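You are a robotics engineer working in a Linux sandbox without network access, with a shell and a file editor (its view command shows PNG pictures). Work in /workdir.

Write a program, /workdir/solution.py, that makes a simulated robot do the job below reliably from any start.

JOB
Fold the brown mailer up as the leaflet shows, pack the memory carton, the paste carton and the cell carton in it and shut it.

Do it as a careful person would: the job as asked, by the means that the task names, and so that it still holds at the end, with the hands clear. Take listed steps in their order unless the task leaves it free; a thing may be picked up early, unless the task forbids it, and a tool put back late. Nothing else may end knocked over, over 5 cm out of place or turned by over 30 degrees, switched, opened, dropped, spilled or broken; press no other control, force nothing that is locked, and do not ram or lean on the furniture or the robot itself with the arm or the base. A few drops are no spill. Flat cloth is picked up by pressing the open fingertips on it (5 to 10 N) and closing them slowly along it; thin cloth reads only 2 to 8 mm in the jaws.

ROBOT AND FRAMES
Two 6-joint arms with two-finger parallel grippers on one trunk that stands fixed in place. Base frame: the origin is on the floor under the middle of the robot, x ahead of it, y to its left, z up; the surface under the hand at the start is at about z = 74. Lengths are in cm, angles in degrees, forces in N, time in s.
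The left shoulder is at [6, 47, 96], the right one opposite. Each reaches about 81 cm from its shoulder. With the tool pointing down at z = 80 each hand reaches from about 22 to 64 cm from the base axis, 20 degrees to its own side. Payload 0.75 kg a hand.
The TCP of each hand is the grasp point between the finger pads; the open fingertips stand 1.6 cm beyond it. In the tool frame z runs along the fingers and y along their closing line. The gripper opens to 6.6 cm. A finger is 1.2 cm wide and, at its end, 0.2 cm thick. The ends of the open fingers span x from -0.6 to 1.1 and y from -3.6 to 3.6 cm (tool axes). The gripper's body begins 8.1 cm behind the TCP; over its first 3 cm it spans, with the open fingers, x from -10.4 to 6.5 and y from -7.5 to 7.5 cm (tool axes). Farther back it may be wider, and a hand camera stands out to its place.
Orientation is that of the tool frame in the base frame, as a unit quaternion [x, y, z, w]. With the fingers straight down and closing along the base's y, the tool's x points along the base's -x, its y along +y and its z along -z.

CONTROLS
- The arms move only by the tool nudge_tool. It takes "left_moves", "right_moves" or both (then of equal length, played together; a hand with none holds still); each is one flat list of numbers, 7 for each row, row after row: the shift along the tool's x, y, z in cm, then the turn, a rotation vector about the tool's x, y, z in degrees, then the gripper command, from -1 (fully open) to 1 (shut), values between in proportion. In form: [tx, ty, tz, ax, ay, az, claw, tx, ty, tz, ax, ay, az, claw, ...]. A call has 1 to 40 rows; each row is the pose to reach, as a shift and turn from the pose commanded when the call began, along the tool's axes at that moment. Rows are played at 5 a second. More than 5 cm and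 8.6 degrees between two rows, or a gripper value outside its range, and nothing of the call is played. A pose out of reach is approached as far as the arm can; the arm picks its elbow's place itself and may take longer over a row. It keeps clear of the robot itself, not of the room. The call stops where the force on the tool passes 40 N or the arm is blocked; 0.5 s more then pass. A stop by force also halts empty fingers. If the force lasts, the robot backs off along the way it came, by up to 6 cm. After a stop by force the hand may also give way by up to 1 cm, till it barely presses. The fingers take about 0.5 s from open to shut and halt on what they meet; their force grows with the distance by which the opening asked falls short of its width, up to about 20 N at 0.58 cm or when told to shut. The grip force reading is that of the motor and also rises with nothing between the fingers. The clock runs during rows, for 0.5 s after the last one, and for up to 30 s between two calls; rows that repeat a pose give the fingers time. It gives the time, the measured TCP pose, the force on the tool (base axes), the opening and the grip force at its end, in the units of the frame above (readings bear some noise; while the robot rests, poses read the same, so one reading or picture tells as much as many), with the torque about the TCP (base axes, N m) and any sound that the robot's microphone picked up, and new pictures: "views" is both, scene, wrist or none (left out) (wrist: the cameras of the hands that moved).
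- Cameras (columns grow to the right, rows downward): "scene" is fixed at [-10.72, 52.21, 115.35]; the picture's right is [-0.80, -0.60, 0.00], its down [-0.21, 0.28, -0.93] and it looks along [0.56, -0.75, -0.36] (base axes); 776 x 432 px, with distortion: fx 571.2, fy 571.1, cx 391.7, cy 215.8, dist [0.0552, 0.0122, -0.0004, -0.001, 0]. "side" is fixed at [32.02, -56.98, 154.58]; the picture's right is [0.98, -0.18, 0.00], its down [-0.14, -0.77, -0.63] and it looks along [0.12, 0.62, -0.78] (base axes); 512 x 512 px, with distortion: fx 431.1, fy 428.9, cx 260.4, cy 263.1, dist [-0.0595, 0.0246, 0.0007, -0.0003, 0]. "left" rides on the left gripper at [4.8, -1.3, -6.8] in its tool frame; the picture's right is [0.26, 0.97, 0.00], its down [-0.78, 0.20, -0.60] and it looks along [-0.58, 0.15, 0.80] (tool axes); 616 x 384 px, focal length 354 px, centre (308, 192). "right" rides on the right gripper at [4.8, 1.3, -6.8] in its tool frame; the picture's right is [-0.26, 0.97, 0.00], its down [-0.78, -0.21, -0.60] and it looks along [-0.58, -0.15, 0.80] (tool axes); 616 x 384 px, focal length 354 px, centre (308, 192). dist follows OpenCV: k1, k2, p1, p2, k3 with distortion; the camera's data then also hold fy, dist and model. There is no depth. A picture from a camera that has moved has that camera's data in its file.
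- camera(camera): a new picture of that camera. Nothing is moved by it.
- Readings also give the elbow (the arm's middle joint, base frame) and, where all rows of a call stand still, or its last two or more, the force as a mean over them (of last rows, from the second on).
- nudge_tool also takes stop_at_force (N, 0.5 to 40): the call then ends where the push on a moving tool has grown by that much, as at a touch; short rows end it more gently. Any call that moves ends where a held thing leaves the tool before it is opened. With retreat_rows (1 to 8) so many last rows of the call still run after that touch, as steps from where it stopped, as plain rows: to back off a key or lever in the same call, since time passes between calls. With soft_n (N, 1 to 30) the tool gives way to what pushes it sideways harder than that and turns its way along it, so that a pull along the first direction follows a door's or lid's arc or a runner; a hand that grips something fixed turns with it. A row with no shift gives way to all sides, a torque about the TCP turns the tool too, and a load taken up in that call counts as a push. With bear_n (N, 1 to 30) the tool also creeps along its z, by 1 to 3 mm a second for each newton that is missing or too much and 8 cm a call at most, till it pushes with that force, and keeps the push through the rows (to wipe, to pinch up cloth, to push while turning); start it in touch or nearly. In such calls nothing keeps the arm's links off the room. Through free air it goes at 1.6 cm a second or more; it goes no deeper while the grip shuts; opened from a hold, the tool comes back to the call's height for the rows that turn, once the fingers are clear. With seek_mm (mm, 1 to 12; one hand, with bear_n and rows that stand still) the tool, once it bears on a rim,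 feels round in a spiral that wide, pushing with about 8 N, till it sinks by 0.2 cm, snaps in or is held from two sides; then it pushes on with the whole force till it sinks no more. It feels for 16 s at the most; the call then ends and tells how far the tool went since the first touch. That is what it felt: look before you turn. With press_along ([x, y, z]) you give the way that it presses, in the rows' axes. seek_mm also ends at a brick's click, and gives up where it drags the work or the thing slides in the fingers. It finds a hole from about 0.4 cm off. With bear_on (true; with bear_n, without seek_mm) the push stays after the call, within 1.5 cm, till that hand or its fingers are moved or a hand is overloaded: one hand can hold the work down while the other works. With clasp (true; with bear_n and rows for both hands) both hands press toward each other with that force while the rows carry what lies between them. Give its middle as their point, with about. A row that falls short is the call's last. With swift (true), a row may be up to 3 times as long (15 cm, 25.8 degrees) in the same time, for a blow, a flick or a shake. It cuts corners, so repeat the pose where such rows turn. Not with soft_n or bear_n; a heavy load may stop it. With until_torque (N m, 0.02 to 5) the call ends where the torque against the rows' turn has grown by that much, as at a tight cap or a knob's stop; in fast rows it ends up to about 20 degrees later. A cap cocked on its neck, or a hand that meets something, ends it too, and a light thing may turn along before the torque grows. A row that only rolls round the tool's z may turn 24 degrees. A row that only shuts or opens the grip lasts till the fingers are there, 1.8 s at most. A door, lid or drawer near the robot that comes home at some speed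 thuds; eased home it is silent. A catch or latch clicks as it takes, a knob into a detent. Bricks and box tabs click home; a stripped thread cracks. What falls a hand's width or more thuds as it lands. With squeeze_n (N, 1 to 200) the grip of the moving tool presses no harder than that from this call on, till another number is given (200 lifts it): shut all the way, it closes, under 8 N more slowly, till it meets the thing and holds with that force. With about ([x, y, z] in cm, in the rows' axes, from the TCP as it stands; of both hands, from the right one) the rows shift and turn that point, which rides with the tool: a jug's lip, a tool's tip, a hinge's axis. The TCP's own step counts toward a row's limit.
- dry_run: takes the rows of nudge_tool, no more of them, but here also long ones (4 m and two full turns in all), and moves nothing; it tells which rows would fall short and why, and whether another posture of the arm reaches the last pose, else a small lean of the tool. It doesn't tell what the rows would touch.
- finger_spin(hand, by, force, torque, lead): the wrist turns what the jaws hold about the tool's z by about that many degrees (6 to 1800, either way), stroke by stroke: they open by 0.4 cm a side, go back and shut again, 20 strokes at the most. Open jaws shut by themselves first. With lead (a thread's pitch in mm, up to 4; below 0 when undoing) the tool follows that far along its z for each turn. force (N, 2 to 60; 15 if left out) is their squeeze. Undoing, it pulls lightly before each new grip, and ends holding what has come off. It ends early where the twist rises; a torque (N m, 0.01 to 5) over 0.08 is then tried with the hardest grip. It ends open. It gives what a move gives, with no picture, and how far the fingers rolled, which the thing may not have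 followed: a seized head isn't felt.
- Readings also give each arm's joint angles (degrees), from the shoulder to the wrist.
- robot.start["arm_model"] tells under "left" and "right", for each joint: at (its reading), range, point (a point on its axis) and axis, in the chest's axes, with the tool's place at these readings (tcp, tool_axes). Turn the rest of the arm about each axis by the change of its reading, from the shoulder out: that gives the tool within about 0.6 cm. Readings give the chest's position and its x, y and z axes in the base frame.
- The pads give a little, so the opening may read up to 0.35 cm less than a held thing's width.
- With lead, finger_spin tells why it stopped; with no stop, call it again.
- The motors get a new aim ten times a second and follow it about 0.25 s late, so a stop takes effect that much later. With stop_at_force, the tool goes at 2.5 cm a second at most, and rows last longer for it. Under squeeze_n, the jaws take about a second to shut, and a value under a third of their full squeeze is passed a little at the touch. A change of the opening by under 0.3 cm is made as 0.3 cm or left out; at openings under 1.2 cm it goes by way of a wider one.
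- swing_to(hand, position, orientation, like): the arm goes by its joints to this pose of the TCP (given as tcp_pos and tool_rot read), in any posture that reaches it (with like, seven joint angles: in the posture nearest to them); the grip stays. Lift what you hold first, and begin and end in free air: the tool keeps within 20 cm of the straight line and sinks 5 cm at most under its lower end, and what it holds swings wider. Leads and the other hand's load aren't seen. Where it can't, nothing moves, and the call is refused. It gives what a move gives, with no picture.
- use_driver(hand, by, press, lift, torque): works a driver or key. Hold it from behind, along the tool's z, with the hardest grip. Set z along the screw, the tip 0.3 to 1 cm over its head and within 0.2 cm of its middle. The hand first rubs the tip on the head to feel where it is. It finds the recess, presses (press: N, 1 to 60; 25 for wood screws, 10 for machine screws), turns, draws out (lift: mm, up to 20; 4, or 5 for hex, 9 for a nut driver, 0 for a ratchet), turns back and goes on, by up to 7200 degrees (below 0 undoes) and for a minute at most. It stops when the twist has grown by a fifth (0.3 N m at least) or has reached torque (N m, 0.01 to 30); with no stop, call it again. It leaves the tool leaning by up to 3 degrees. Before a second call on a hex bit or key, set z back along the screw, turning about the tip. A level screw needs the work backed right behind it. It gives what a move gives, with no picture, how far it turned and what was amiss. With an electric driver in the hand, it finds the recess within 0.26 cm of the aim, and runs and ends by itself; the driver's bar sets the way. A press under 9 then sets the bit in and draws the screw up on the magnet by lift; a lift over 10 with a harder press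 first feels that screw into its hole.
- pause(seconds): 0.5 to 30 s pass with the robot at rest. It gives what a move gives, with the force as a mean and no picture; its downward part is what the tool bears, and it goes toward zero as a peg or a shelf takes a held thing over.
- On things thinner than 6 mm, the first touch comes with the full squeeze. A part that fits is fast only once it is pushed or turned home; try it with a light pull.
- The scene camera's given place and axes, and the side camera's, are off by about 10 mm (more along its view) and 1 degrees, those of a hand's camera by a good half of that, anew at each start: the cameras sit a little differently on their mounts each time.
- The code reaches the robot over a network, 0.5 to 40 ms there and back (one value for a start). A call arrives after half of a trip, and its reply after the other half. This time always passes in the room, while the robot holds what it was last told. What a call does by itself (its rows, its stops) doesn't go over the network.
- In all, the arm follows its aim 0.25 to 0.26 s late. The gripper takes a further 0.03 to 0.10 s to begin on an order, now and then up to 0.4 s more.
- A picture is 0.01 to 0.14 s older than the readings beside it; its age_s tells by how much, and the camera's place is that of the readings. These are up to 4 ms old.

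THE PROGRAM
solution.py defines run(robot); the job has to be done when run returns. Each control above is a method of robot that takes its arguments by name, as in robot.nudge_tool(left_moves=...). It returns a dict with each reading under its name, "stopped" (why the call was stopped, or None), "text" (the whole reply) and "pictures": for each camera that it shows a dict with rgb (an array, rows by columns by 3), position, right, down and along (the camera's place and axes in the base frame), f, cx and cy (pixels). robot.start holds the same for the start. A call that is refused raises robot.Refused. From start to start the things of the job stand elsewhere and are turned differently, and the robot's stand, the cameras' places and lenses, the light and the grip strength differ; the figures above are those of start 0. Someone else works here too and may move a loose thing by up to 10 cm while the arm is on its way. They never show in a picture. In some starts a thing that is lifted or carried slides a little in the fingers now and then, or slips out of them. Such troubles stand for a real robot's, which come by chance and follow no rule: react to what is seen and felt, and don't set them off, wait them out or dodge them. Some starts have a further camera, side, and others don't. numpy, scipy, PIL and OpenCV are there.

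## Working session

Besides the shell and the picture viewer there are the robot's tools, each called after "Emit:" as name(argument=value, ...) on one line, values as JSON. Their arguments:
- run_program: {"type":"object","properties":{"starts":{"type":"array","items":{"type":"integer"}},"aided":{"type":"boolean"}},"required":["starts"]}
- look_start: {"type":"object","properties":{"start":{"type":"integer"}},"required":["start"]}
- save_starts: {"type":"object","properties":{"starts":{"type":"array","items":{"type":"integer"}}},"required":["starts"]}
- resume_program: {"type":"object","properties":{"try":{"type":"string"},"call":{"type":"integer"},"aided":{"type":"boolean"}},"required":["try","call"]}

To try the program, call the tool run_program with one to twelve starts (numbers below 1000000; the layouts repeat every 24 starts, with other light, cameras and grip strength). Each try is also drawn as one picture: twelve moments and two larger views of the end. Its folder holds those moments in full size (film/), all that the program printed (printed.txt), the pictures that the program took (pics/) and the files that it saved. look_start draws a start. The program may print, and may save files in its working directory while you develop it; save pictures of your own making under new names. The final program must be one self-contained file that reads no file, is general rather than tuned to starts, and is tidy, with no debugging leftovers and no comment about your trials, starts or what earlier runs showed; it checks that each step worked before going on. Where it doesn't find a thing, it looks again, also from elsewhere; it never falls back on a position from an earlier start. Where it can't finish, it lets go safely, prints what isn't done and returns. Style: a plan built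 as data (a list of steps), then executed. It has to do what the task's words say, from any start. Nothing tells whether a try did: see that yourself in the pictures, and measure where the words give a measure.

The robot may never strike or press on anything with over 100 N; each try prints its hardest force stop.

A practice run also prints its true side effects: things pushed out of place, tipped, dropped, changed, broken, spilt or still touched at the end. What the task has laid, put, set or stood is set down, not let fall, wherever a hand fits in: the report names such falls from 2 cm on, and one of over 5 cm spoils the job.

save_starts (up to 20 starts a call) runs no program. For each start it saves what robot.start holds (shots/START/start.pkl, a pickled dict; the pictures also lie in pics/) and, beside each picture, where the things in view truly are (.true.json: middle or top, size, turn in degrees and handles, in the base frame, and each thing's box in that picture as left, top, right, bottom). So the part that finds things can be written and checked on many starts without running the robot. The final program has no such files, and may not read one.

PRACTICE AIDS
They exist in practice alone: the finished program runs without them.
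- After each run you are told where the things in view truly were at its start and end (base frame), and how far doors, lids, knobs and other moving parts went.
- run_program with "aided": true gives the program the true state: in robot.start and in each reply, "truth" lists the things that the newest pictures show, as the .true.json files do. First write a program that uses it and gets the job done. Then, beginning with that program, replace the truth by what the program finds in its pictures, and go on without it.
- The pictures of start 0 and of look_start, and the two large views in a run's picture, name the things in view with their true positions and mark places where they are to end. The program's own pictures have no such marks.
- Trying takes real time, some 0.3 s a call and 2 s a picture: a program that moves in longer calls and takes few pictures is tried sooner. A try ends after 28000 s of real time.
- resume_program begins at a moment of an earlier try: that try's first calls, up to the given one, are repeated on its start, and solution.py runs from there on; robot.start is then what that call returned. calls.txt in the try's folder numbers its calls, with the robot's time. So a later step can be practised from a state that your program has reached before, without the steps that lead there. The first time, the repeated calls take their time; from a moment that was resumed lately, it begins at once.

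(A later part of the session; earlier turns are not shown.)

```bash
cd /workdir; ls; cat /tmp/cfg.py; cat dev/inject.py; wc -l solution.py src/*
```

```text
dev
pics
runs
shots
solution.py
src
start0
NOSIDE={122,128,134,141,132}
SLIP={124:[('paste','carry','travel',.6)],126:[('memory','pack',None,.1)],132:[('paste','pack',None,.1)],136:[('cell','pack',None,.9)]}

# ---- dev: practice troubles, keyed on the run folder (after aid.py)
import inspect as _i
START=int(re.search(r'start(\d+)',os.getcwd())[1]) if 'start' in os.getcwd() else -1
if START in NOSIDE:
    _init=Bench.__init__
    def init(B,robot): _init(B,robot);B.mounts.pop('side',None)
    Bench.__init__=init
if START in SLIP:
    _send=Body.send;LEFT=list(SLIP[START])
    def send(b,plan,opt):
        st=_i.stack(0);names=[f.function for f in st];what=next((f.frame.f_locals['name'] for f in st if f.function in('pack','carry')),None)
        if b.carrying and LEFT and what==LEFT[0][0] and LEFT[0][1] in names and LEFT[0][2] in names+[None] and (LEFT[0][2] or not {'travel','pick'}&set(names)):
            part=LEFT.pop(0)[3];h=next(iter(plan[0]));_send(b,plan[:max(1,int(len(plan)*part))],opt);c=1-2*min(b[h].width+.8,6.6)/6.6
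            b.robot.nudge_tool(**{h+'_moves':[0]*6+[c]});b.note(b.robot.nudge_tool(**{h+'_moves':[0]*6+[1]}));log(f'  #{b.robot.n} INJECTED SLIP')
            for a in b.arms.values(): a.restart(a.goal.shut)
            raise Stopped('stopped in row 2: the held thing left the tool')
        _send(b,plan,opt)
    Body.send=send
  2222 solution.py
   189 src/bench.py
   433 src/core.py
   416 src/fold.py
   189 src/layout.py
   165 src/model.py
   244 src/pack.py
   181 src/plan.py
   275 src/sight.py
  4314 total
```

Emit:
run_program(starts=[121,122,124,126,128,129,132,134,136,138,139,141], aided=true)

```text
start 121: the program ran to its end; ended at 1123 s after 590 calls; force stops 0; side effects: none; picture: runs/069_start121/film.png
truly, at the start (base frame, cm): brown mailer middle [43.4, -10.5, 74.1], turned -129.0 degrees; memory carton middle [35.7, 13.8, 74.8], turned 108.0 degrees; brown mailer inside top [43.7, -10.8, 74.3], turned -129.0 degrees; paste carton middle [42.3, 14.1, 74.9], turned -86.0 degrees; cell carton middle [62.2, 12.4, 74.8], turned -88.0 degrees; brown mailer right front ear middle [30.2, -13.7, 74.1], turned to -0.0 degrees (shut 90.0, open 0.0); brown mailer front wall middle [37.0, -5.3, 74.1], turned to 0.0 degrees (shut 90.0, open 0.0); brown mailer right outer wall middle [35.7, -19.8, 74.1], turned to -0.0 degrees (shut 90.0, open 0.0); brown mailer right wall top middle [33.5, -22.5, 74.1], turned to -0.0 degrees (shut 90.0, open 0.0); brown mailer right inner wall middle [31.4, -25.1, 74.1], turned to -0.0 degrees (shut 90.0, open 0.0); brown mailer left front ear middle [43.9, 2.9, 74.1], turned to -0.0 degrees (shut 90.0, open 0.0); brown mailer right back ear middle [42.8, -24.0, 74.1], turned to 0.0 degrees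 (shut 90.0, open 0.0); brown mailer back wall middle [49.8, -15.8, 74.1], turned to -0.0 degrees (shut 90.0, open 0.0); brown mailer left outer wall middle [51.0, -1.3, 74.1], turned to -0.0 degrees (shut 90.0, open 0.0); brown mailer left wall top middle [53.2, 1.4, 74.1], turned to -0.0 degrees (shut 90.0, open 0.0); brown mailer left back ear middle [56.5, -7.4, 74.1], turned to 0.0 degrees (shut 90.0, open 0.0)
truly, at the end (base frame, cm): brown mailer left wall top middle [40.3, -1.5, 80.5], turned to 84.8 degrees (shut 90.0, open 0.0); brown mailer right wall top middle [40.4, -18.6, 80.5], turned to 81.7 degrees (shut 90.0, open 0.0); brown mailer left outer wall middle [40.3, -1.2, 77.3], turned to 89.6 degrees (shut 90.0, open 0.0); brown mailer right outer wall middle [40.4, -18.9, 77.3], turned to 89.6 degrees (shut 90.0, open 0.0); brown mailer right inner wall middle [40.4, -18.2, 77.5], turned to 97.6 degrees (shut 90.0, open 0.0); brown mailer left lid wing middle [40.5, -2.5, 77.9], turned to 94.7 degrees (shut 90.0, open 0.0); brown mailer right lid wing middle [40.5, -17.5, 77.9], turned to 95.8 degrees (shut 90.0, open 0.0); brown mailer lid middle [40.4, -10.0, 80.2], turned to 91.5 degrees (shut 90.0, open 0.0); brown mailer front wall middle [35.1, -10.1, 77.3], turned to 89.2 degrees (shut 90.0, open 0.0); brown mailer tuck flap middle [35.4, -10.1, 77.2], turned to 88.1 degrees (shut 90.0, open 0.0); brown mailer back wall middle [45.4, -10.0, 77.3], turned to 91.2 degrees (shut 90.0, open 0.0); washing basket middle [45.0, -64.0, 75.7], turned -90.0 degrees; screen cloth middle [49.0, -66.5, 76.4], its own corners [[41.9, -57.5, 74.5], [40.0, -64.0, 74.5], [56.7, -70.8, 77.8], [55.2, -61.3, 76.7]], 29% lying open
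truly, parts that move: brown mailer right front ear turns from 90 (shut) to 0 (open) degrees: -0 at the start, -8.5 to 169 on the way, 89.5 at the end; brown mailer front wall turns from 90 (shut) to 0 (open) degrees: 0 at the start, 0 to 140.2 on the way, 89.2 at the end; brown mailer right outer wall turns from 90 (shut) to 0 (open) degrees: -0 at the start, -0 to 90.4 on the way, 89.6 at the end; brown mailer right wall top turns from 90 (shut) to 0 (open) degrees: -0 at the start, -0 to 97.8 on the way, 81.7 at the end; brown mailer right inner wall turns from 90 (shut) to 0 (open) degrees: -0 at the start, -0 to 116.7 on the way, 97.6 at the end; brown mailer left front ear turns from 90 (shut) to 0 (open) degrees: -0 at the start, -7.9 to 161.3 on the way, 89.5 at the end; brown mailer right back ear turns from 90 (shut) to 0 (open) degrees: 0 at the start, -23.2 to 154.4 on the way, 89.4 at the end; brown mailer back wall turns from 90 (shut) to 0 (open) degrees: -0 at the start, -0 to 92.7 on the way, 91.2 at the end
END

start 122: the program ran to its end; ended at 1475 s after 765 calls; force stops 0; side effects: wj mailer front is still touched; wj mailer right side is still touched; wj mailer left side is still touched; picture: runs/069_start122/film.png
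truly, at the start (base frame, cm): brown mailer middle [34.8, -22.5, 74.1], turned -91.0 degrees; memory carton middle [36.5, 15.2, 74.8], turned 180.0 degrees; brown mailer inside top [35.2, -22.6, 74.3], turned -91.0 degrees; paste carton middle [40.3, 4.2, 74.9], turned 103.0 degrees; cell carton middle [53.6, 3.8, 74.8], turned -54.0 degrees; brown mailer right back ear middle [42.8, -33.5, 74.1], turned to 0.0 degrees (shut 90.0, open 0.0); brown mailer right lid wing middle [51.1, -32.9, 74.1], turned to 0.0 degrees (shut 90.0, open 0.0); brown mailer right outer wall middle [34.6, -34.5, 74.1], turned to -0.0 degrees (shut 90.0, open 0.0); brown mailer right wall top middle [34.5, -38.0, 74.1], turned to -0.0 degrees (shut 90.0, open 0.0); brown mailer right inner wall middle [34.4, -41.4, 74.1], turned to 0.0 degrees (shut 90.0, open 0.0); brown mailer back wall middle [43.1, -22.7, 74.1], turned to -0.0 degrees (shut 90.0, open 0.0); brown mailer lid middle [51.3, -22.9, 74.1], turned to -0.0 degrees (shut 90.0, open 0.0); brown mailer left inner wall middle [35.2, -3.7, 74.1], turned to -0.0 degrees (shut 90.0, open 0.0); brown mailer tuck flap middle [59.0, -23.0, 74.1], turned to -0.0 degrees (shut 90.0, open 0.0); brown mailer right front ear middle [26.5, -33.1, 74.1], turned to -0.0 degrees (shut 90.0, open 0.0); brown mailer left wall top middle [35.1, -7.1, 74.1], turned to -0.0 degrees (shut 90.0, open 0.0)
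truly, at the end (base frame, cm): brown mailer middle [25.0, -10.6, 74.4], turned -90.0 degrees; memory carton middle [23.7, -12.0, 74.8], turned 0.0 degrees; brown mailer inside top [25.3, -10.6, 74.7], turned -90.0 degrees; paste carton middle [24.1, -15.9, 75.1], turned -1.0 degrees; cell carton middle [22.4, -6.4, 74.2], turned 0.0 degrees; brown mailer left back ear middle [26.2, -2.1, 78.4], turned to 89.5 degrees (shut 90.0, open 0.0); brown mailer right lid wing middle [21.7, -18.2, 84.7], turned to 94.1 degrees (shut 90.0, open 0.0); brown mailer left lid wing middle [21.7, -3.1, 84.7], turned to 94.7 degrees (shut 90.0, open 0.0); brown mailer left wall top middle [22.1, -2.1, 80.1], turned to 82.3 degrees (shut 90.0, open 0.0); brown mailer left outer wall middle [23.5, -1.8, 77.2], turned to 89.6 degrees (shut 90.0, open 0.0); brown mailer left inner wall middle [23.5, -2.5, 77.4], turned to 97.0 degrees (shut 90.0, open 0.0); brown mailer right outer wall middle [23.5, -19.5, 77.2], turned to 89.6 degrees (shut 90.0, open 0.0); brown mailer right inner wall middle [23.4, -18.8, 77.4], turned to 98.5 degrees (shut 90.0, open 0.0); brown mailer left front ear middle [21.0, -2.1, 75.8], turned to 89.5 degrees (shut 90.0, open 0.0); brown mailer lid middle [23.4, -10.6, 86.2], turned to 12.1 degrees (shut 90.0, open 0.0); brown mailer back wall middle [28.1, -10.6, 79.6], turned to 90.5 degrees (shut 90.0, open 0.0)
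truly, parts that move: brown mailer right back ear turns from 90 (shut) to 0 (open) degrees: 0 at the start, -21.4 to 150 on the way, 89.5 at the end; brown mailer right lid wing turns from 90 (shut) to 0 (open) degrees: 0 at the start, 0 to 160.3 on the way, 94.1 at the end; brown mailer right outer wall turns from 90 (shut) to 0 (open) degrees: -0 at the start, -0 to 90.4 on the way, 89.6 at the end; brown mailer right wall top turns from 90 (shut) to 0 (open) degrees: -0 at the start, -0 to 95.9 on the way, 80.8 at the end; brown mailer right inner wall turns from 90 (shut) to 0 (open) degrees: 0 at the start, 0 to 113.6 on the way, 98.5 at the end; brown mailer back wall turns from 90 (shut) to 0 (open) degrees: -0 at the start, -0.1 to 92.7 on the way, 90.5 at the end; brown mailer lid turns from 90 (shut) to 0 (open) degrees: -0 at the start, -5.4 to 30.3 on the way, 12.1 at the end; brown mailer left inner wall turns from 90 (shut) to 0 (open) degrees: -0 at the start, -0.1 to 112.9 on the way, 97 at the end
NOT DONE shut the lid

start 124: the program ran to its end; ended at 796 s after 428 calls; force stops 0; side effects: none; picture: runs/069_start124/film.png
truly, at the start (base frame, cm): brown mailer middle [40.5, -23.2, 74.1], turned -99.0 degrees; memory carton middle [37.0, 11.1, 74.8], turned -165.0 degrees; brown mailer inside top [40.9, -23.2, 74.3], turned -99.0 degrees; paste carton middle [47.3, 9.4, 74.9], turned -87.0 degrees; cell carton middle [57.4, 3.4, 74.8], turned -112.0 degrees; brown mailer right outer wall middle [38.6, -35.0, 74.1], turned to -0.0 degrees (shut 90.0, open 0.0); brown mailer right wall top middle [38.0, -38.5, 74.1], turned to -0.0 degrees (shut 90.0, open 0.0); brown mailer right back ear middle [46.8, -35.1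, 74.1], turned to 0.0 degrees (shut 90.0, open 0.0); brown mailer right front ear middle [30.7, -32.5, 74.1], turned to -0.0 degrees (shut 90.0, open 0.0); brown mailer back wall middle [48.7, -24.5, 74.1], turned to -0.0 degrees (shut 90.0, open 0.0); brown mailer front wall middle [32.3, -21.8, 74.1], turned to 0.0 degrees (shut 90.0, open 0.0); brown mailer right inner wall middle [37.5, -41.8, 74.1], turned to -0.0 degrees (shut 90.0, open 0.0); brown mailer left inner wall middle [43.5, -4.5, 74.1], turned to -0.0 degrees (shut 90.0, open 0.0); brown mailer left wall top middle [43.0, -7.9, 74.1], turned to -0.0 degrees (shut 90.0, open 0.0); brown mailer left front ear middle [34.2, -11.2, 74.1], turned to -0.0 degrees (shut 90.0, open 0.0); brown mailer right lid wing middle [55.1, -35.7, 74.1], turned to 0.0 degrees (shut 90.0, open 0.0)
truly, at the end (base frame, cm): brown mailer middle [41.9, -9.7, 74.1], turned -90.0 degrees; memory carton middle [54.6, 10.7, 74.8], turned -85.0 degrees; brown mailer inside top [42.3, -9.7, 74.3], turned -90.0 degrees; paste carton middle [28.0, 7.5, 74.9], turned -87.0 degrees; cell carton middle [63.8, -39.0, 74.8], turned 170.0 degrees; brown mailer left inner wall middle [42.0, 9.2, 74.3], turned to -0.1 degrees (shut 90.0, open 0.0); brown mailer right inner wall middle [41.7, -28.5, 74.3], turned to 0.9 degrees (shut 90.0, open 0.0); brown mailer right lid wing middle [52.0, -19.7, 84.3], turned to 0.4 degrees (shut 90.0, open 0.0); brown mailer left lid wing middle [52.1, 0.3, 84.3], turned to 1.1 degrees (shut 90.0, open 0.0); brown mailer left wall top middle [42.0, 5.8, 74.2], turned to 0.8 degrees (shut 90.0, open 0.0); brown mailer left front ear middle [38.7, -1.4, 77.4], turned to 97.6 degrees (shut 90.0, open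 0.0); brown mailer right wall top middle [41.8, -25.1, 74.2], turned to 0.9 degrees (shut 90.0, open 0.0); brown mailer right front ear middle [38.6, -18.1, 77.4], turned to 90.2 degrees (shut 90.0, open 0.0); brown mailer left outer wall middle [42.0, 2.3, 74.2], turned to 0.3 degrees (shut 90.0, open 0.0); brown mailer left back ear middle [46.4, -1.0, 77.8], turned to 85.1 degrees (shut 90.0, open 0.0); brown mailer right back ear middle [46.3, -18.4, 77.8], turned to 83.9 degrees (shut 90.0, open 0.0)
truly, parts that move: brown mailer right outer wall turns from 90 (shut) to 0 (open) degrees: -0 at the start, -0 to 1.4 on the way, 0.2 at the end; brown mailer right wall top turns from 90 (shut) to 0 (open) degrees: -0 at the start, -0 to 1.3 on the way, 0.9 at the end; brown mailer right back ear turns from 90 (shut) to 0 (open) degrees: 0 at the start, -17.2 to 142.4 on the way, 83.9 at the end; brown mailer right front ear turns from 90 (shut) to 0 (open) degrees: -0 at the start, -8.9 to 152.4 on the way, 90.2 at the end; brown mailer back wall turns from 90 (shut) to 0 (open) degrees: -0 at the start, -0 to 95.9 on the way, 63.6 at the end; brown mailer front wall turns from 90 (shut) to 0 (open) degrees: 0 at the start, 0 to 140.3 on the way, 83.4 at the end; brown mailer right inner wall turns from 90 (shut) to 0 (open) degrees: -0 at the start, -0 to 1.3 on the way, 0.9 at the end; brown mailer left inner wall turns from 90 (shut) to 0 (open) degrees: -0 at the start, -0.1 to -0 on the way, -0.1 at the end
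NOT DONE lock the right side wall

start 126: the program ran to its end; ended at 1096 s after 641 calls; force stops 0; side effects: wj memory carton was dropped, not set down; memory carton was let fall 8 cm into its place; picture: runs/069_start126/film.png
truly, at the start (base frame, cm): brown mailer middle [37.9, -13.3, 74.1], turned -108.0 degrees; memory carton middle [40.0, 20.3, 74.8], turned 137.0 degrees; brown mailer inside top [38.3, -13.5, 74.3], turned -108.0 degrees; paste carton middle [57.8, 10.0, 74.9], turned 21.0 degrees; cell carton middle [49.0, 12.3, 74.8], turned 95.0 degrees; brown mailer right outer wall middle [34.2, -24.8, 74.1], turned to -0.0 degrees (shut 90.0, open 0.0); brown mailer right back ear middle [42.4, -26.1, 74.1], turned to 0.0 degrees (shut 90.0, open 0.0); brown mailer back wall middle [45.9, -15.9, 74.1], turned to -0.0 degrees (shut 90.0, open 0.0); brown mailer right wall top middle [33.2, -28.1, 74.1], turned to 0.0 degrees (shut 90.0, open 0.0); brown mailer right front ear middle [26.9, -21.1, 74.1], turned to -0.0 degrees (shut 90.0, open 0.0); brown mailer front wall middle [30.1, -10.8, 74.1], turned to 0.0 degrees (shut 90.0, open 0.0); brown mailer right inner wall middle [32.1, -31.3, 74.1], turned to 0.0 degrees (shut 90.0, open 0.0); brown mailer right lid wing middle [50.5, -27.9, 74.1], turned to 0.0 degrees (shut 90.0, open 0.0); brown mailer lid middle [53.6, -18.4, 74.1], turned to -0.0 degrees (shut 90.0, open 0.0); brown mailer left outer wall middle [41.6, -1.9, 74.1], turned to -0.0 degrees (shut 90.0, open 0.0); brown mailer left back ear middle [49.0, -5.6, 74.1], turned to 0.0 degrees (shut 90.0, open 0.0)
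truly, at the end (base frame, cm): brown mailer middle [40.6, -9.8, 74.1], turned -91.0 degrees; memory carton middle [39.9, -10.3, 75.1], turned 179.0 degrees; brown mailer inside top [41.0, -9.8, 74.3], turned -91.0 degrees; paste carton middle [40.8, -14.3, 75.2], turned 2.0 degrees; cell carton middle [41.2, -5.1, 75.1], turned 179.0 degrees; brown mailer left lid wing middle [45.9, 0.1, 85.4], turned to 0.1 degrees (shut 90.0, open 0.0); brown mailer right lid wing middle [45.7, -19.9, 85.4], turned to 1.3 degrees (shut 90.0, open 0.0); brown mailer left wall top middle [40.7, -1.3, 80.5], turned to 81.3 degrees (shut 90.0, open 0.0); brown mailer right wall top middle [40.5, -18.3, 80.5], turned to 83.5 degrees (shut 90.0, open 0.0); brown mailer left outer wall middle [40.7, -1.0, 77.3], turned to 89.6 degrees (shut 90.0, open 0.0); brown mailer left inner wall middle [40.7, -1.7, 77.5], turned to 97.9 degrees (shut 90.0, open 0.0); brown mailer right outer wall middle [40.5, -18.7, 77.3], turned to 89.6 degrees (shut 90.0, open 0.0); brown mailer left back ear middle [43.6, -1.3, 77.2], turned to 89.5 degrees (shut 90.0, open 0.0); brown mailer right inner wall middle [40.5, -18.0, 77.5], turned to 95.8 degrees (shut 90.0, open 0.0); brown mailer right back ear middle [43.4, -18.4, 77.2], turned to 89.4 degrees (shut 90.0, open 0.0); brown mailer tuck flap middle [45.9, -9.9, 93.2], turned to -0.8 degrees (shut 90.0, open 0.0)
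truly, parts that move: brown mailer right outer wall turns from 90 (shut) to 0 (open) degrees: -0 at the start, -0 to 90.4 on the way, 89.6 at the end; brown mailer right back ear turns from 90 (shut) to 0 (open) degrees: 0 at the start, -23 to 152.6 on the way, 89.4 at the end; brown mailer back wall turns from 90 (shut) to 0 (open) degrees: -0 at the start, -0.1 to 92.7 on the way, 89.6 at the end; brown mailer right wall top turns from 90 (shut) to 0 (open) degrees: 0 at the start, 0 to 97.9 on the way, 83.5 at the end; brown mailer right front ear turns from 90 (shut) to 0 (open) degrees: -0 at the start, -11.9 to 158.6 on the way, 89.4 at the end; brown mailer front wall turns from 90 (shut) to 0 (open) degrees: 0 at the start, 0 to 141.4 on the way, 89.8 at the end; brown mailer right inner wall turns from 90 (shut) to 0 (open) degrees: 0 at the start, 0 to 112.3 on the way, 95.8 at the end; brown mailer right lid wing turns from 90 (shut) to 0 (open) degrees: 0 at the start, 0 to 1.5 on the way, 1.3 at the end
NOT DONE pack the cartons

start 128: the program ran to its end; ended at 985 s after 550 calls; force stops 1, the hardest at 40 N; side effects: none; picture: runs/069_start128/film.png
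truly, at the start (base frame, cm): brown mailer middle [37.8, -13.6, 74.1], turned -85.0 degrees; memory carton middle [38.1, 17.9, 74.8], turned 6.0 degrees; brown mailer inside top [38.2, -13.5, 74.3], turned -85.0 degrees; paste carton middle [49.8, 16.1, 74.9], turned -78.0 degrees; cell carton middle [64.2, 16.3, 74.8], turned 175.0 degrees; brown mailer front wall middle [29.6, -14.3, 74.1], turned to 0.0 degrees (shut 90.0, open 0.0); brown mailer left inner wall middle [36.2, 5.2, 74.1], turned to -0.0 degrees (shut 90.0, open 0.0); brown mailer left front ear middle [28.8, -3.6, 74.1], turned to -0.0 degrees (shut 90.0, open 0.0); brown mailer left outer wall middle [36.8, -1.6, 74.1], turned to -0.0 degrees (shut 90.0, open 0.0); brown mailer left wall top middle [36.5, 1.9, 74.1], turned to -0.0 degrees (shut 90.0, open 0.0); brown mailer back wall middle [46.1, -12.8, 74.1], turned to -0.0 degrees (shut 90.0, open 0.0); brown mailer left back ear middle [45.0, -2.1, 74.1], turned to 0.0 degrees (shut 90.0, open 0.0); brown mailer right front ear middle [30.7, -25.0, 74.1], turned to -0.0 degrees (shut 90.0, open 0.0); brown mailer right outer wall middle [38.9, -25.5, 74.1], turned to -0.0 degrees (shut 90.0, open 0.0); brown mailer right back ear middle [46.9, -23.6, 74.1], turned to 0.0 degrees (shut 90.0, open 0.0); brown mailer right wall top middle [39.2, -29.0, 74.1], turned to 0.0 degrees (shut 90.0, open 0.0)
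truly, at the end (base frame, cm): brown mailer middle [40.8, -10.1, 74.1], turned -90.0 degrees; memory carton middle [40.9, -10.6, 75.1], turned 0.0 degrees; brown mailer inside top [41.2, -10.1, 74.3], turned -90.0 degrees; paste carton middle [41.0, -14.5, 75.2], turned 0.0 degrees; cell carton middle [41.1, -5.2, 75.1], turned -179.0 degrees; brown mailer left lid wing middle [46.1, -0.1, 85.4], turned to 0.1 degrees (shut 90.0, open 0.0); brown mailer right lid wing middle [46.1, -20.1, 85.4], turned to 1.3 degrees (shut 90.0, open 0.0); brown mailer right wall top middle [40.8, -18.6, 80.5], turned to 81.1 degrees (shut 90.0, open 0.0); brown mailer left wall top middle [40.8, -1.6, 80.5], turned to 85.6 degrees (shut 90.0, open 0.0); brown mailer right outer wall middle [40.9, -18.9, 77.3], turned to 89.6 degrees (shut 90.0, open 0.0); brown mailer right front ear middle [37.9, -18.6, 77.2], turned to 89.5 degrees (shut 90.0, open 0.0); brown mailer left outer wall middle [40.8, -1.2, 77.3], turned to 89.6 degrees (shut 90.0, open 0.0); brown mailer left front ear middle [37.9, -1.6, 77.2], turned to 89.4 degrees (shut 90.0, open 0.0); brown mailer right inner wall middle [40.8, -18.2, 77.5], turned to 98.2 degrees (shut 90.0, open 0.0); brown mailer left inner wall middle [40.8, -1.9, 77.4], turned to 93.7 degrees (shut 90.0, open 0.0); brown mailer right back ear middle [43.8, -18.6, 77.2], turned to 89.5 degrees (shut 90.0, open 0.0)
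truly, parts that move: brown mailer front wall turns from 90 (shut) to 0 (open) degrees: 0 at the start, 0 to 139.3 on the way, 89.7 at the end; brown mailer left inner wall turns from 90 (shut) to 0 (open) degrees: -0 at the start, -0.1 to 112 on the way, 93.7 at the end; brown mailer left front ear turns from 90 (shut) to 0 (open) degrees: -0 at the start, -6.4 to 160.7 on the way, 89.4 at the end; brown mailer left outer wall turns from 90 (shut) to 0 (open) degrees: -0 at the start, -0.1 to 90.4 on the way, 89.6 at the end; brown mailer left wall top turns from 90 (shut) to 0 (open) degrees: -0 at the start, -0 to 98.3 on the way, 85.6 at the end; brown mailer back wall turns from 90 (shut) to 0 (open) degrees: -0 at the start, -0.1 to 92.7 on the way, 89.5 at the end; brown mailer left back ear turns from 90 (shut) to 0 (open) degrees: 0 at the start, -18.7 to 153.4 on the way, 89.4 at the end; brown mailer right front ear turns from 90 (shut) to 0 (open) degrees: -0 at the start, -6.7 to 159.6 on the way, 89.5 at the end
NOT DONE pack the cartons

start 129: the program ran to its end; ended at 1044 s after 567 calls; force stops 0; side effects: none; picture: runs/069_start129/film.png
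truly, at the start (base frame, cm): brown mailer middle [45.4, -26.7, 74.1], turned -97.0 degrees; memory carton middle [30.1, 1.6, 74.8], turned 68.0 degrees; brown mailer inside top [45.8, -26.8, 74.3], turned -97.0 degrees; paste carton middle [41.4, 2.6, 74.9], turned 59.0 degrees; cell carton middle [50.4, 9.8, 74.8], turned -113.0 degrees; brown mailer front wall middle [37.2, -25.7, 74.1], turned to 0.0 degrees (shut 90.0, open 0.0); brown mailer right front ear middle [36.0, -36.4, 74.1], turned to -0.0 degrees (shut 90.0, open 0.0); brown mailer left front ear middle [38.6, -15.0, 74.1], turned to -0.0 degrees (shut 90.0, open 0.0); brown mailer right outer wall middle [43.9, -38.6, 74.1], turned to -0.0 degrees (shut 90.0, open 0.0); brown mailer right wall top middle [43.5, -42.1, 74.1], turned to -0.0 degrees (shut 90.0, open 0.0); brown mailer left outer wall middle [46.9, -14.8, 74.1], turned to -0.0 degrees (shut 90.0, open 0.0); brown mailer back wall middle [53.6, -27.7, 74.1], turned to -0.0 degrees (shut 90.0, open 0.0); brown mailer right inner wall middle [43.0, -45.4, 74.1], turned to -0.0 degrees (shut 90.0, open 0.0); brown mailer right back ear middle [52.1, -38.4, 74.1], turned to 0.0 degrees (shut 90.0, open 0.0); brown mailer left wall top middle [47.3, -11.3, 74.1], turned to -0.0 degrees (shut 90.0, open 0.0); brown mailer left back ear middle [54.8, -17.1, 74.1], turned to 0.0 degrees (shut 90.0, open 0.0)
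truly, at the end (base frame, cm): brown mailer middle [41.0, -9.8, 74.1], turned -89.0 degrees; memory carton middle [40.8, -11.2, 75.1], turned 2.0 degrees; brown mailer inside top [41.4, -9.8, 74.3], turned -89.0 degrees; paste carton middle [41.4, -14.9, 75.2], turned -179.0 degrees; cell carton middle [40.8, -4.8, 75.1], turned -177.0 degrees; brown mailer right lid wing middle [43.9, -17.3, 85.4], turned to 95.4 degrees (shut 90.0, open 0.0); brown mailer left lid wing middle [43.6, -2.3, 85.4], turned to 95.4 degrees (shut 90.0, open 0.0); brown mailer right wall top middle [41.2, -18.4, 80.5], turned to 83.1 degrees (shut 90.0, open 0.0); brown mailer left wall top middle [40.9, -1.3, 80.5], turned to 84.0 degrees (shut 90.0, open 0.0); brown mailer right outer wall middle [41.2, -18.7, 77.3], turned to 89.6 degrees (shut 90.0, open 0.0); brown mailer left outer wall middle [40.9, -1.0, 77.3], turned to 89.6 degrees (shut 90.0, open 0.0); brown mailer right inner wall middle [41.2, -18.0, 77.5], turned to 96.2 degrees (shut 90.0, open 0.0); brown mailer left inner wall middle [40.9, -1.7, 77.5], turned to 95.3 degrees (shut 90.0, open 0.0); brown mailer right back ear middle [44.0, -18.3, 77.2], turned to 89.5 degrees (shut 90.0, open 0.0); brown mailer left back ear middle [43.8, -1.3, 77.2], turned to 89.7 degrees (shut 90.0, open 0.0); brown mailer tuck flap middle [43.6, -9.8, 91.9], turned to 55.8 degrees (shut 90.0, open 0.0)
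truly, parts that move: brown mailer front wall turns from 90 (shut) to 0 (open) degrees: 0 at the start, 0 to 141.6 on the way, 89.6 at the end; brown mailer right front ear turns from 90 (shut) to 0 (open) degrees: -0 at the start, -12.6 to 167.7 on the way, 89.4 at the end; brown mailer left front ear turns from 90 (shut) to 0 (open) degrees: -0 at the start, -10.6 to 162.9 on the way, 89.5 at the end; brown mailer right outer wall turns from 90 (shut) to 0 (open) degrees: -0 at the start, -0 to 90.4 on the way, 89.6 at the end; brown mailer right wall top turns from 90 (shut) to 0 (open) degrees: -0 at the start, -0 to 98 on the way, 83.1 at the end; brown mailer left outer wall turns from 90 (shut) to 0 (open) degrees: -0 at the start, -0.1 to 90.5 on the way, 89.6 at the end; brown mailer back wall turns from 90 (shut) to 0 (open) degrees: -0 at the start, -0.1 to 92.7 on the way, 90 at the end; brown mailer right inner wall turns from 90 (shut) to 0 (open) degrees: -0 at the start, -0 to 113.4 on the way, 96.2 at the end
NOT DONE bend the tuck

start 132: the program ran to its end; ended at 2107 s after 1206 calls; force stops 0; side effects: wj paste carton was dropped, not set down; paste carton was let fall 5 cm into its place; picture: runs/069_start132/film.png
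truly, at the start (base frame, cm): brown mailer middle [41.9, -22.4, 74.1], turned -95.0 degrees; memory carton middle [41.4, 11.7, 74.8], turned -48.0 degrees; brown mailer inside top [42.3, -22.4, 74.3], turned -95.0 degrees; paste carton middle [55.4, 4.1, 74.9], turned 132.0 degrees; cell carton middle [51.9, 14.2, 74.8], turned 36.0 degrees; brown mailer left inner wall middle [43.6, -3.6, 74.1], turned to -0.0 degrees (shut 90.0, open 0.0); brown mailer left wall top middle [43.3, -6.9, 74.1], turned to -0.0 degrees (shut 90.0, open 0.0); brown mailer left front ear middle [34.8, -10.9, 74.1], turned to -0.0 degrees (shut 90.0, open 0.0); brown mailer left outer wall middle [43.0, -10.4, 74.1], turned to -0.0 degrees (shut 90.0, open 0.0); brown mailer front wall middle [33.7, -21.6, 74.1], turned to 0.0 degrees (shut 90.0, open 0.0); brown mailer left back ear middle [51.0, -12.4, 74.1], turned to 0.0 degrees (shut 90.0, open 0.0); brown mailer right front ear middle [32.8, -32.3, 74.1], turned to -0.0 degrees (shut 90.0, open 0.0); brown mailer back wall middle [50.2, -23.1, 74.1], turned to -0.0 degrees (shut 90.0, open 0.0); brown mailer right outer wall middle [40.8, -34.3, 74.1], turned to -0.0 degrees (shut 90.0, open 0.0); brown mailer left lid wing middle [59.2, -13.9, 74.1], turned to 0.0 degrees (shut 90.0, open 0.0); brown mailer right wall top middle [40.5, -37.8, 74.1], turned to -0.0 degrees (shut 90.0, open 0.0)
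truly, at the end (base frame, cm): brown mailer middle [41.4, -11.2, 74.1], turned -97.0 degrees; memory carton middle [40.5, -11.8, 75.1], turned 172.0 degrees; brown mailer inside top [41.8, -11.3, 74.3], turned -97.0 degrees; paste carton middle [40.7, -17.8, 75.2], turned 173.0 degrees; cell carton middle [54.6, 16.1, 74.8], turned 76.0 degrees; brown mailer right lid wing middle [45.2, -21.8, 85.4], turned to 1.0 degrees (shut 90.0, open 0.0); brown mailer left lid wing middle [47.7, -1.9, 85.4], turned to -1.5 degrees (shut 90.0, open 0.0); brown mailer right wall top middle [40.3, -19.7, 80.5], turned to 79.5 degrees (shut 90.0, open 0.0); brown mailer left wall top middle [42.4, -2.8, 80.5], turned to 82.8 degrees (shut 90.0, open 0.0); brown mailer right outer wall middle [40.3, -20.0, 77.3], turned to 89.6 degrees (shut 90.0, open 0.0); brown mailer left front ear middle [39.5, -2.4, 77.1], turned to 89.6 degrees (shut 90.0, open 0.0); brown mailer right front ear middle [37.5, -19.3, 77.1], turned to 89.6 degrees (shut 90.0, open 0.0); brown mailer right inner wall middle [40.4, -19.3, 77.5], turned to 99.7 degrees (shut 90.0, open 0.0); brown mailer left outer wall middle [42.4, -2.4, 77.3], turned to 89.6 degrees (shut 90.0, open 0.0); brown mailer right back ear middle [43.2, -20.0, 77.2], turned to 89.5 degrees (shut 90.0, open 0.0); brown mailer left inner wall middle [42.3, -3.1, 77.5], turned to 96.5 degrees (shut 90.0, open 0.0)
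truly, parts that move: brown mailer left inner wall turns from 90 (shut) to 0 (open) degrees: -0 at the start, -0 to 114.1 on the way, 96.5 at the end; brown mailer left wall top turns from 90 (shut) to 0 (open) degrees: -0 at the start, -0 to 98.2 on the way, 82.8 at the end; brown mailer left front ear turns from 90 (shut) to 0 (open) degrees: -0 at the start, -6.7 to 165.8 on the way, 89.6 at the end; brown mailer left outer wall turns from 90 (shut) to 0 (open) degrees: -0 at the start, -0.3 to 90.4 on the way, 89.6 at the end; brown mailer front wall turns from 90 (shut) to 0 (open) degrees: 0 at the start, -2.5 to 139.8 on the way, 90.2 at the end; brown mailer left back ear turns from 90 (shut) to 0 (open) degrees: 0 at the start, -19.1 to 150.9 on the way, 89.5 at the end; brown mailer right front ear turns from 90 (shut) to 0 (open) degrees: -0 at the start, -7.6 to 169.8 on the way, 89.6 at the end; brown mailer back wall turns from 90 (shut) to 0 (open) degrees: -0 at the start, -0.3 to 92.7 on the way, 90.1 at the end
NOT DONE pack the cartons

start 134: the program ran to its end; ended at 1199 s after 572 calls; force stops 1, the hardest at 40 N; side effects: none; picture: runs/069_start134/film.png
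truly, at the start (base frame, cm): brown mailer middle [36.5, -20.7, 74.1], turned -107.0 degrees; memory carton middle [55.8, 7.4, 74.8], turned -156.0 degrees; brown mailer inside top [36.9, -20.8, 74.3], turned -107.0 degrees; paste carton middle [32.6, 12.8, 74.9], turned -129.0 degrees; cell carton middle [44.5, 12.0, 74.8], turned 44.0 degrees; brown mailer front wall middle [28.6, -18.3, 74.1], turned to 0.0 degrees (shut 90.0, open 0.0); brown mailer back wall middle [44.5, -23.1, 74.1], turned to -0.0 degrees (shut 90.0, open 0.0); brown mailer left outer wall middle [40.0, -9.2, 74.1], turned to -0.0 degrees (shut 90.0, open 0.0); brown mailer left front ear middle [31.8, -8.0, 74.1], turned to -0.0 degrees (shut 90.0, open 0.0); brown mailer left back ear middle [47.4, -12.7, 74.1], turned to 0.0 degrees (shut 90.0, open 0.0); brown mailer left inner wall middle [42.0, -2.6, 74.1], turned to -0.0 degrees (shut 90.0, open 0.0); brown mailer right outer wall middle [33.0, -32.2, 74.1], turned to -0.0 degrees (shut 90.0, open 0.0); brown mailer left wall top middle [41.0, -5.9, 74.1], turned to -0.0 degrees (shut 90.0, open 0.0); brown mailer right front ear middle [25.6, -28.6, 74.1], turned to -0.0 degrees (shut 90.0, open 0.0); brown mailer right back ear middle [41.2, -33.3, 74.1], turned to 0.0 degrees (shut 90.0, open 0.0); brown mailer lid middle [52.3, -25.4, 74.1], turned to -0.0 degrees (shut 90.0, open 0.0)
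truly, at the end (base frame, cm): brown mailer middle [38.5, -10.7, 74.1], turned -105.0 degrees; memory carton middle [38.4, -11.9, 75.1], turned 167.0 degrees; brown mailer inside top [38.9, -10.8, 74.3], turned -105.0 degrees; paste carton middle [37.6, -15.6, 75.2], turned 165.0 degrees; cell carton middle [39.6, -6.7, 75.1], turned -11.0 degrees; brown mailer right wall top middle [36.3, -19.0, 80.5], turned to 83.7 degrees (shut 90.0, open 0.0); brown mailer left wall top middle [40.6, -2.5, 80.5], turned to 85.1 degrees (shut 90.0, open 0.0); brown mailer right outer wall middle [36.2, -19.3, 77.3], turned to 89.6 degrees (shut 90.0, open 0.0); brown mailer right back ear middle [39.1, -19.7, 77.1], turned to 89.5 degrees (shut 90.0, open 0.0); brown mailer right lid wing middle [36.7, -18.1, 77.9], turned to 94.0 degrees (shut 90.0, open 0.0); brown mailer right inner wall middle [36.4, -18.6, 77.5], turned to 95.6 degrees (shut 90.0, open 0.0); brown mailer right front ear middle [33.5, -18.2, 77.2], turned to 89.5 degrees (shut 90.0, open 0.0); brown mailer left front ear middle [37.8, -1.8, 77.2], turned to 89.5 degrees (shut 90.0, open 0.0); brown mailer left outer wall middle [40.7, -2.2, 77.3], turned to 89.6 degrees (shut 90.0, open 0.0); brown mailer left inner wall middle [40.5, -2.9, 77.4], turned to 94.2 degrees (shut 90.0, open 0.0); brown mailer left lid wing middle [40.5, -3.5, 77.9], turned to 95.2 degrees (shut 90.0, open 0.0)
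truly, parts that move: brown mailer front wall turns from 90 (shut) to 0 (open) degrees: 0 at the start, 0 to 143.5 on the way, 89.3 at the end; brown mailer back wall turns from 90 (shut) to 0 (open) degrees: -0 at the start, -0.1 to 92.7 on the way, 91.1 at the end; brown mailer left outer wall turns from 90 (shut) to 0 (open) degrees: -0 at the start, -0.2 to 90.4 on the way, 89.6 at the end; brown mailer left front ear turns from 90 (shut) to 0 (open) degrees: -0 at the start, -14.6 to 157.9 on the way, 89.5 at the end; brown mailer left back ear turns from 90 (shut) to 0 (open) degrees: 0 at the start, -23 to 150.6 on the way, 89.5 at the end; brown mailer left inner wall turns from 90 (shut) to 0 (open) degrees: -0 at the start, -0.1 to 113.8 on the way, 94.2 at the end; brown mailer right outer wall turns from 90 (shut) to 0 (open) degrees: -0 at the start, -0 to 90.4 on the way, 89.6 at the end; brown mailer left wall top turns from 90 (shut) to 0 (open) degrees: -0 at the start, -0 to 98.3 on the way, 85.1 at the end
END

start 136: the program ran to its end; ended at 955 s after 540 calls; force stops 1, the hardest at 40 N; side effects: wj cell carton was dropped, not set down; cell carton was let fall 10 cm into its place; picture: runs/069_start136/film.png
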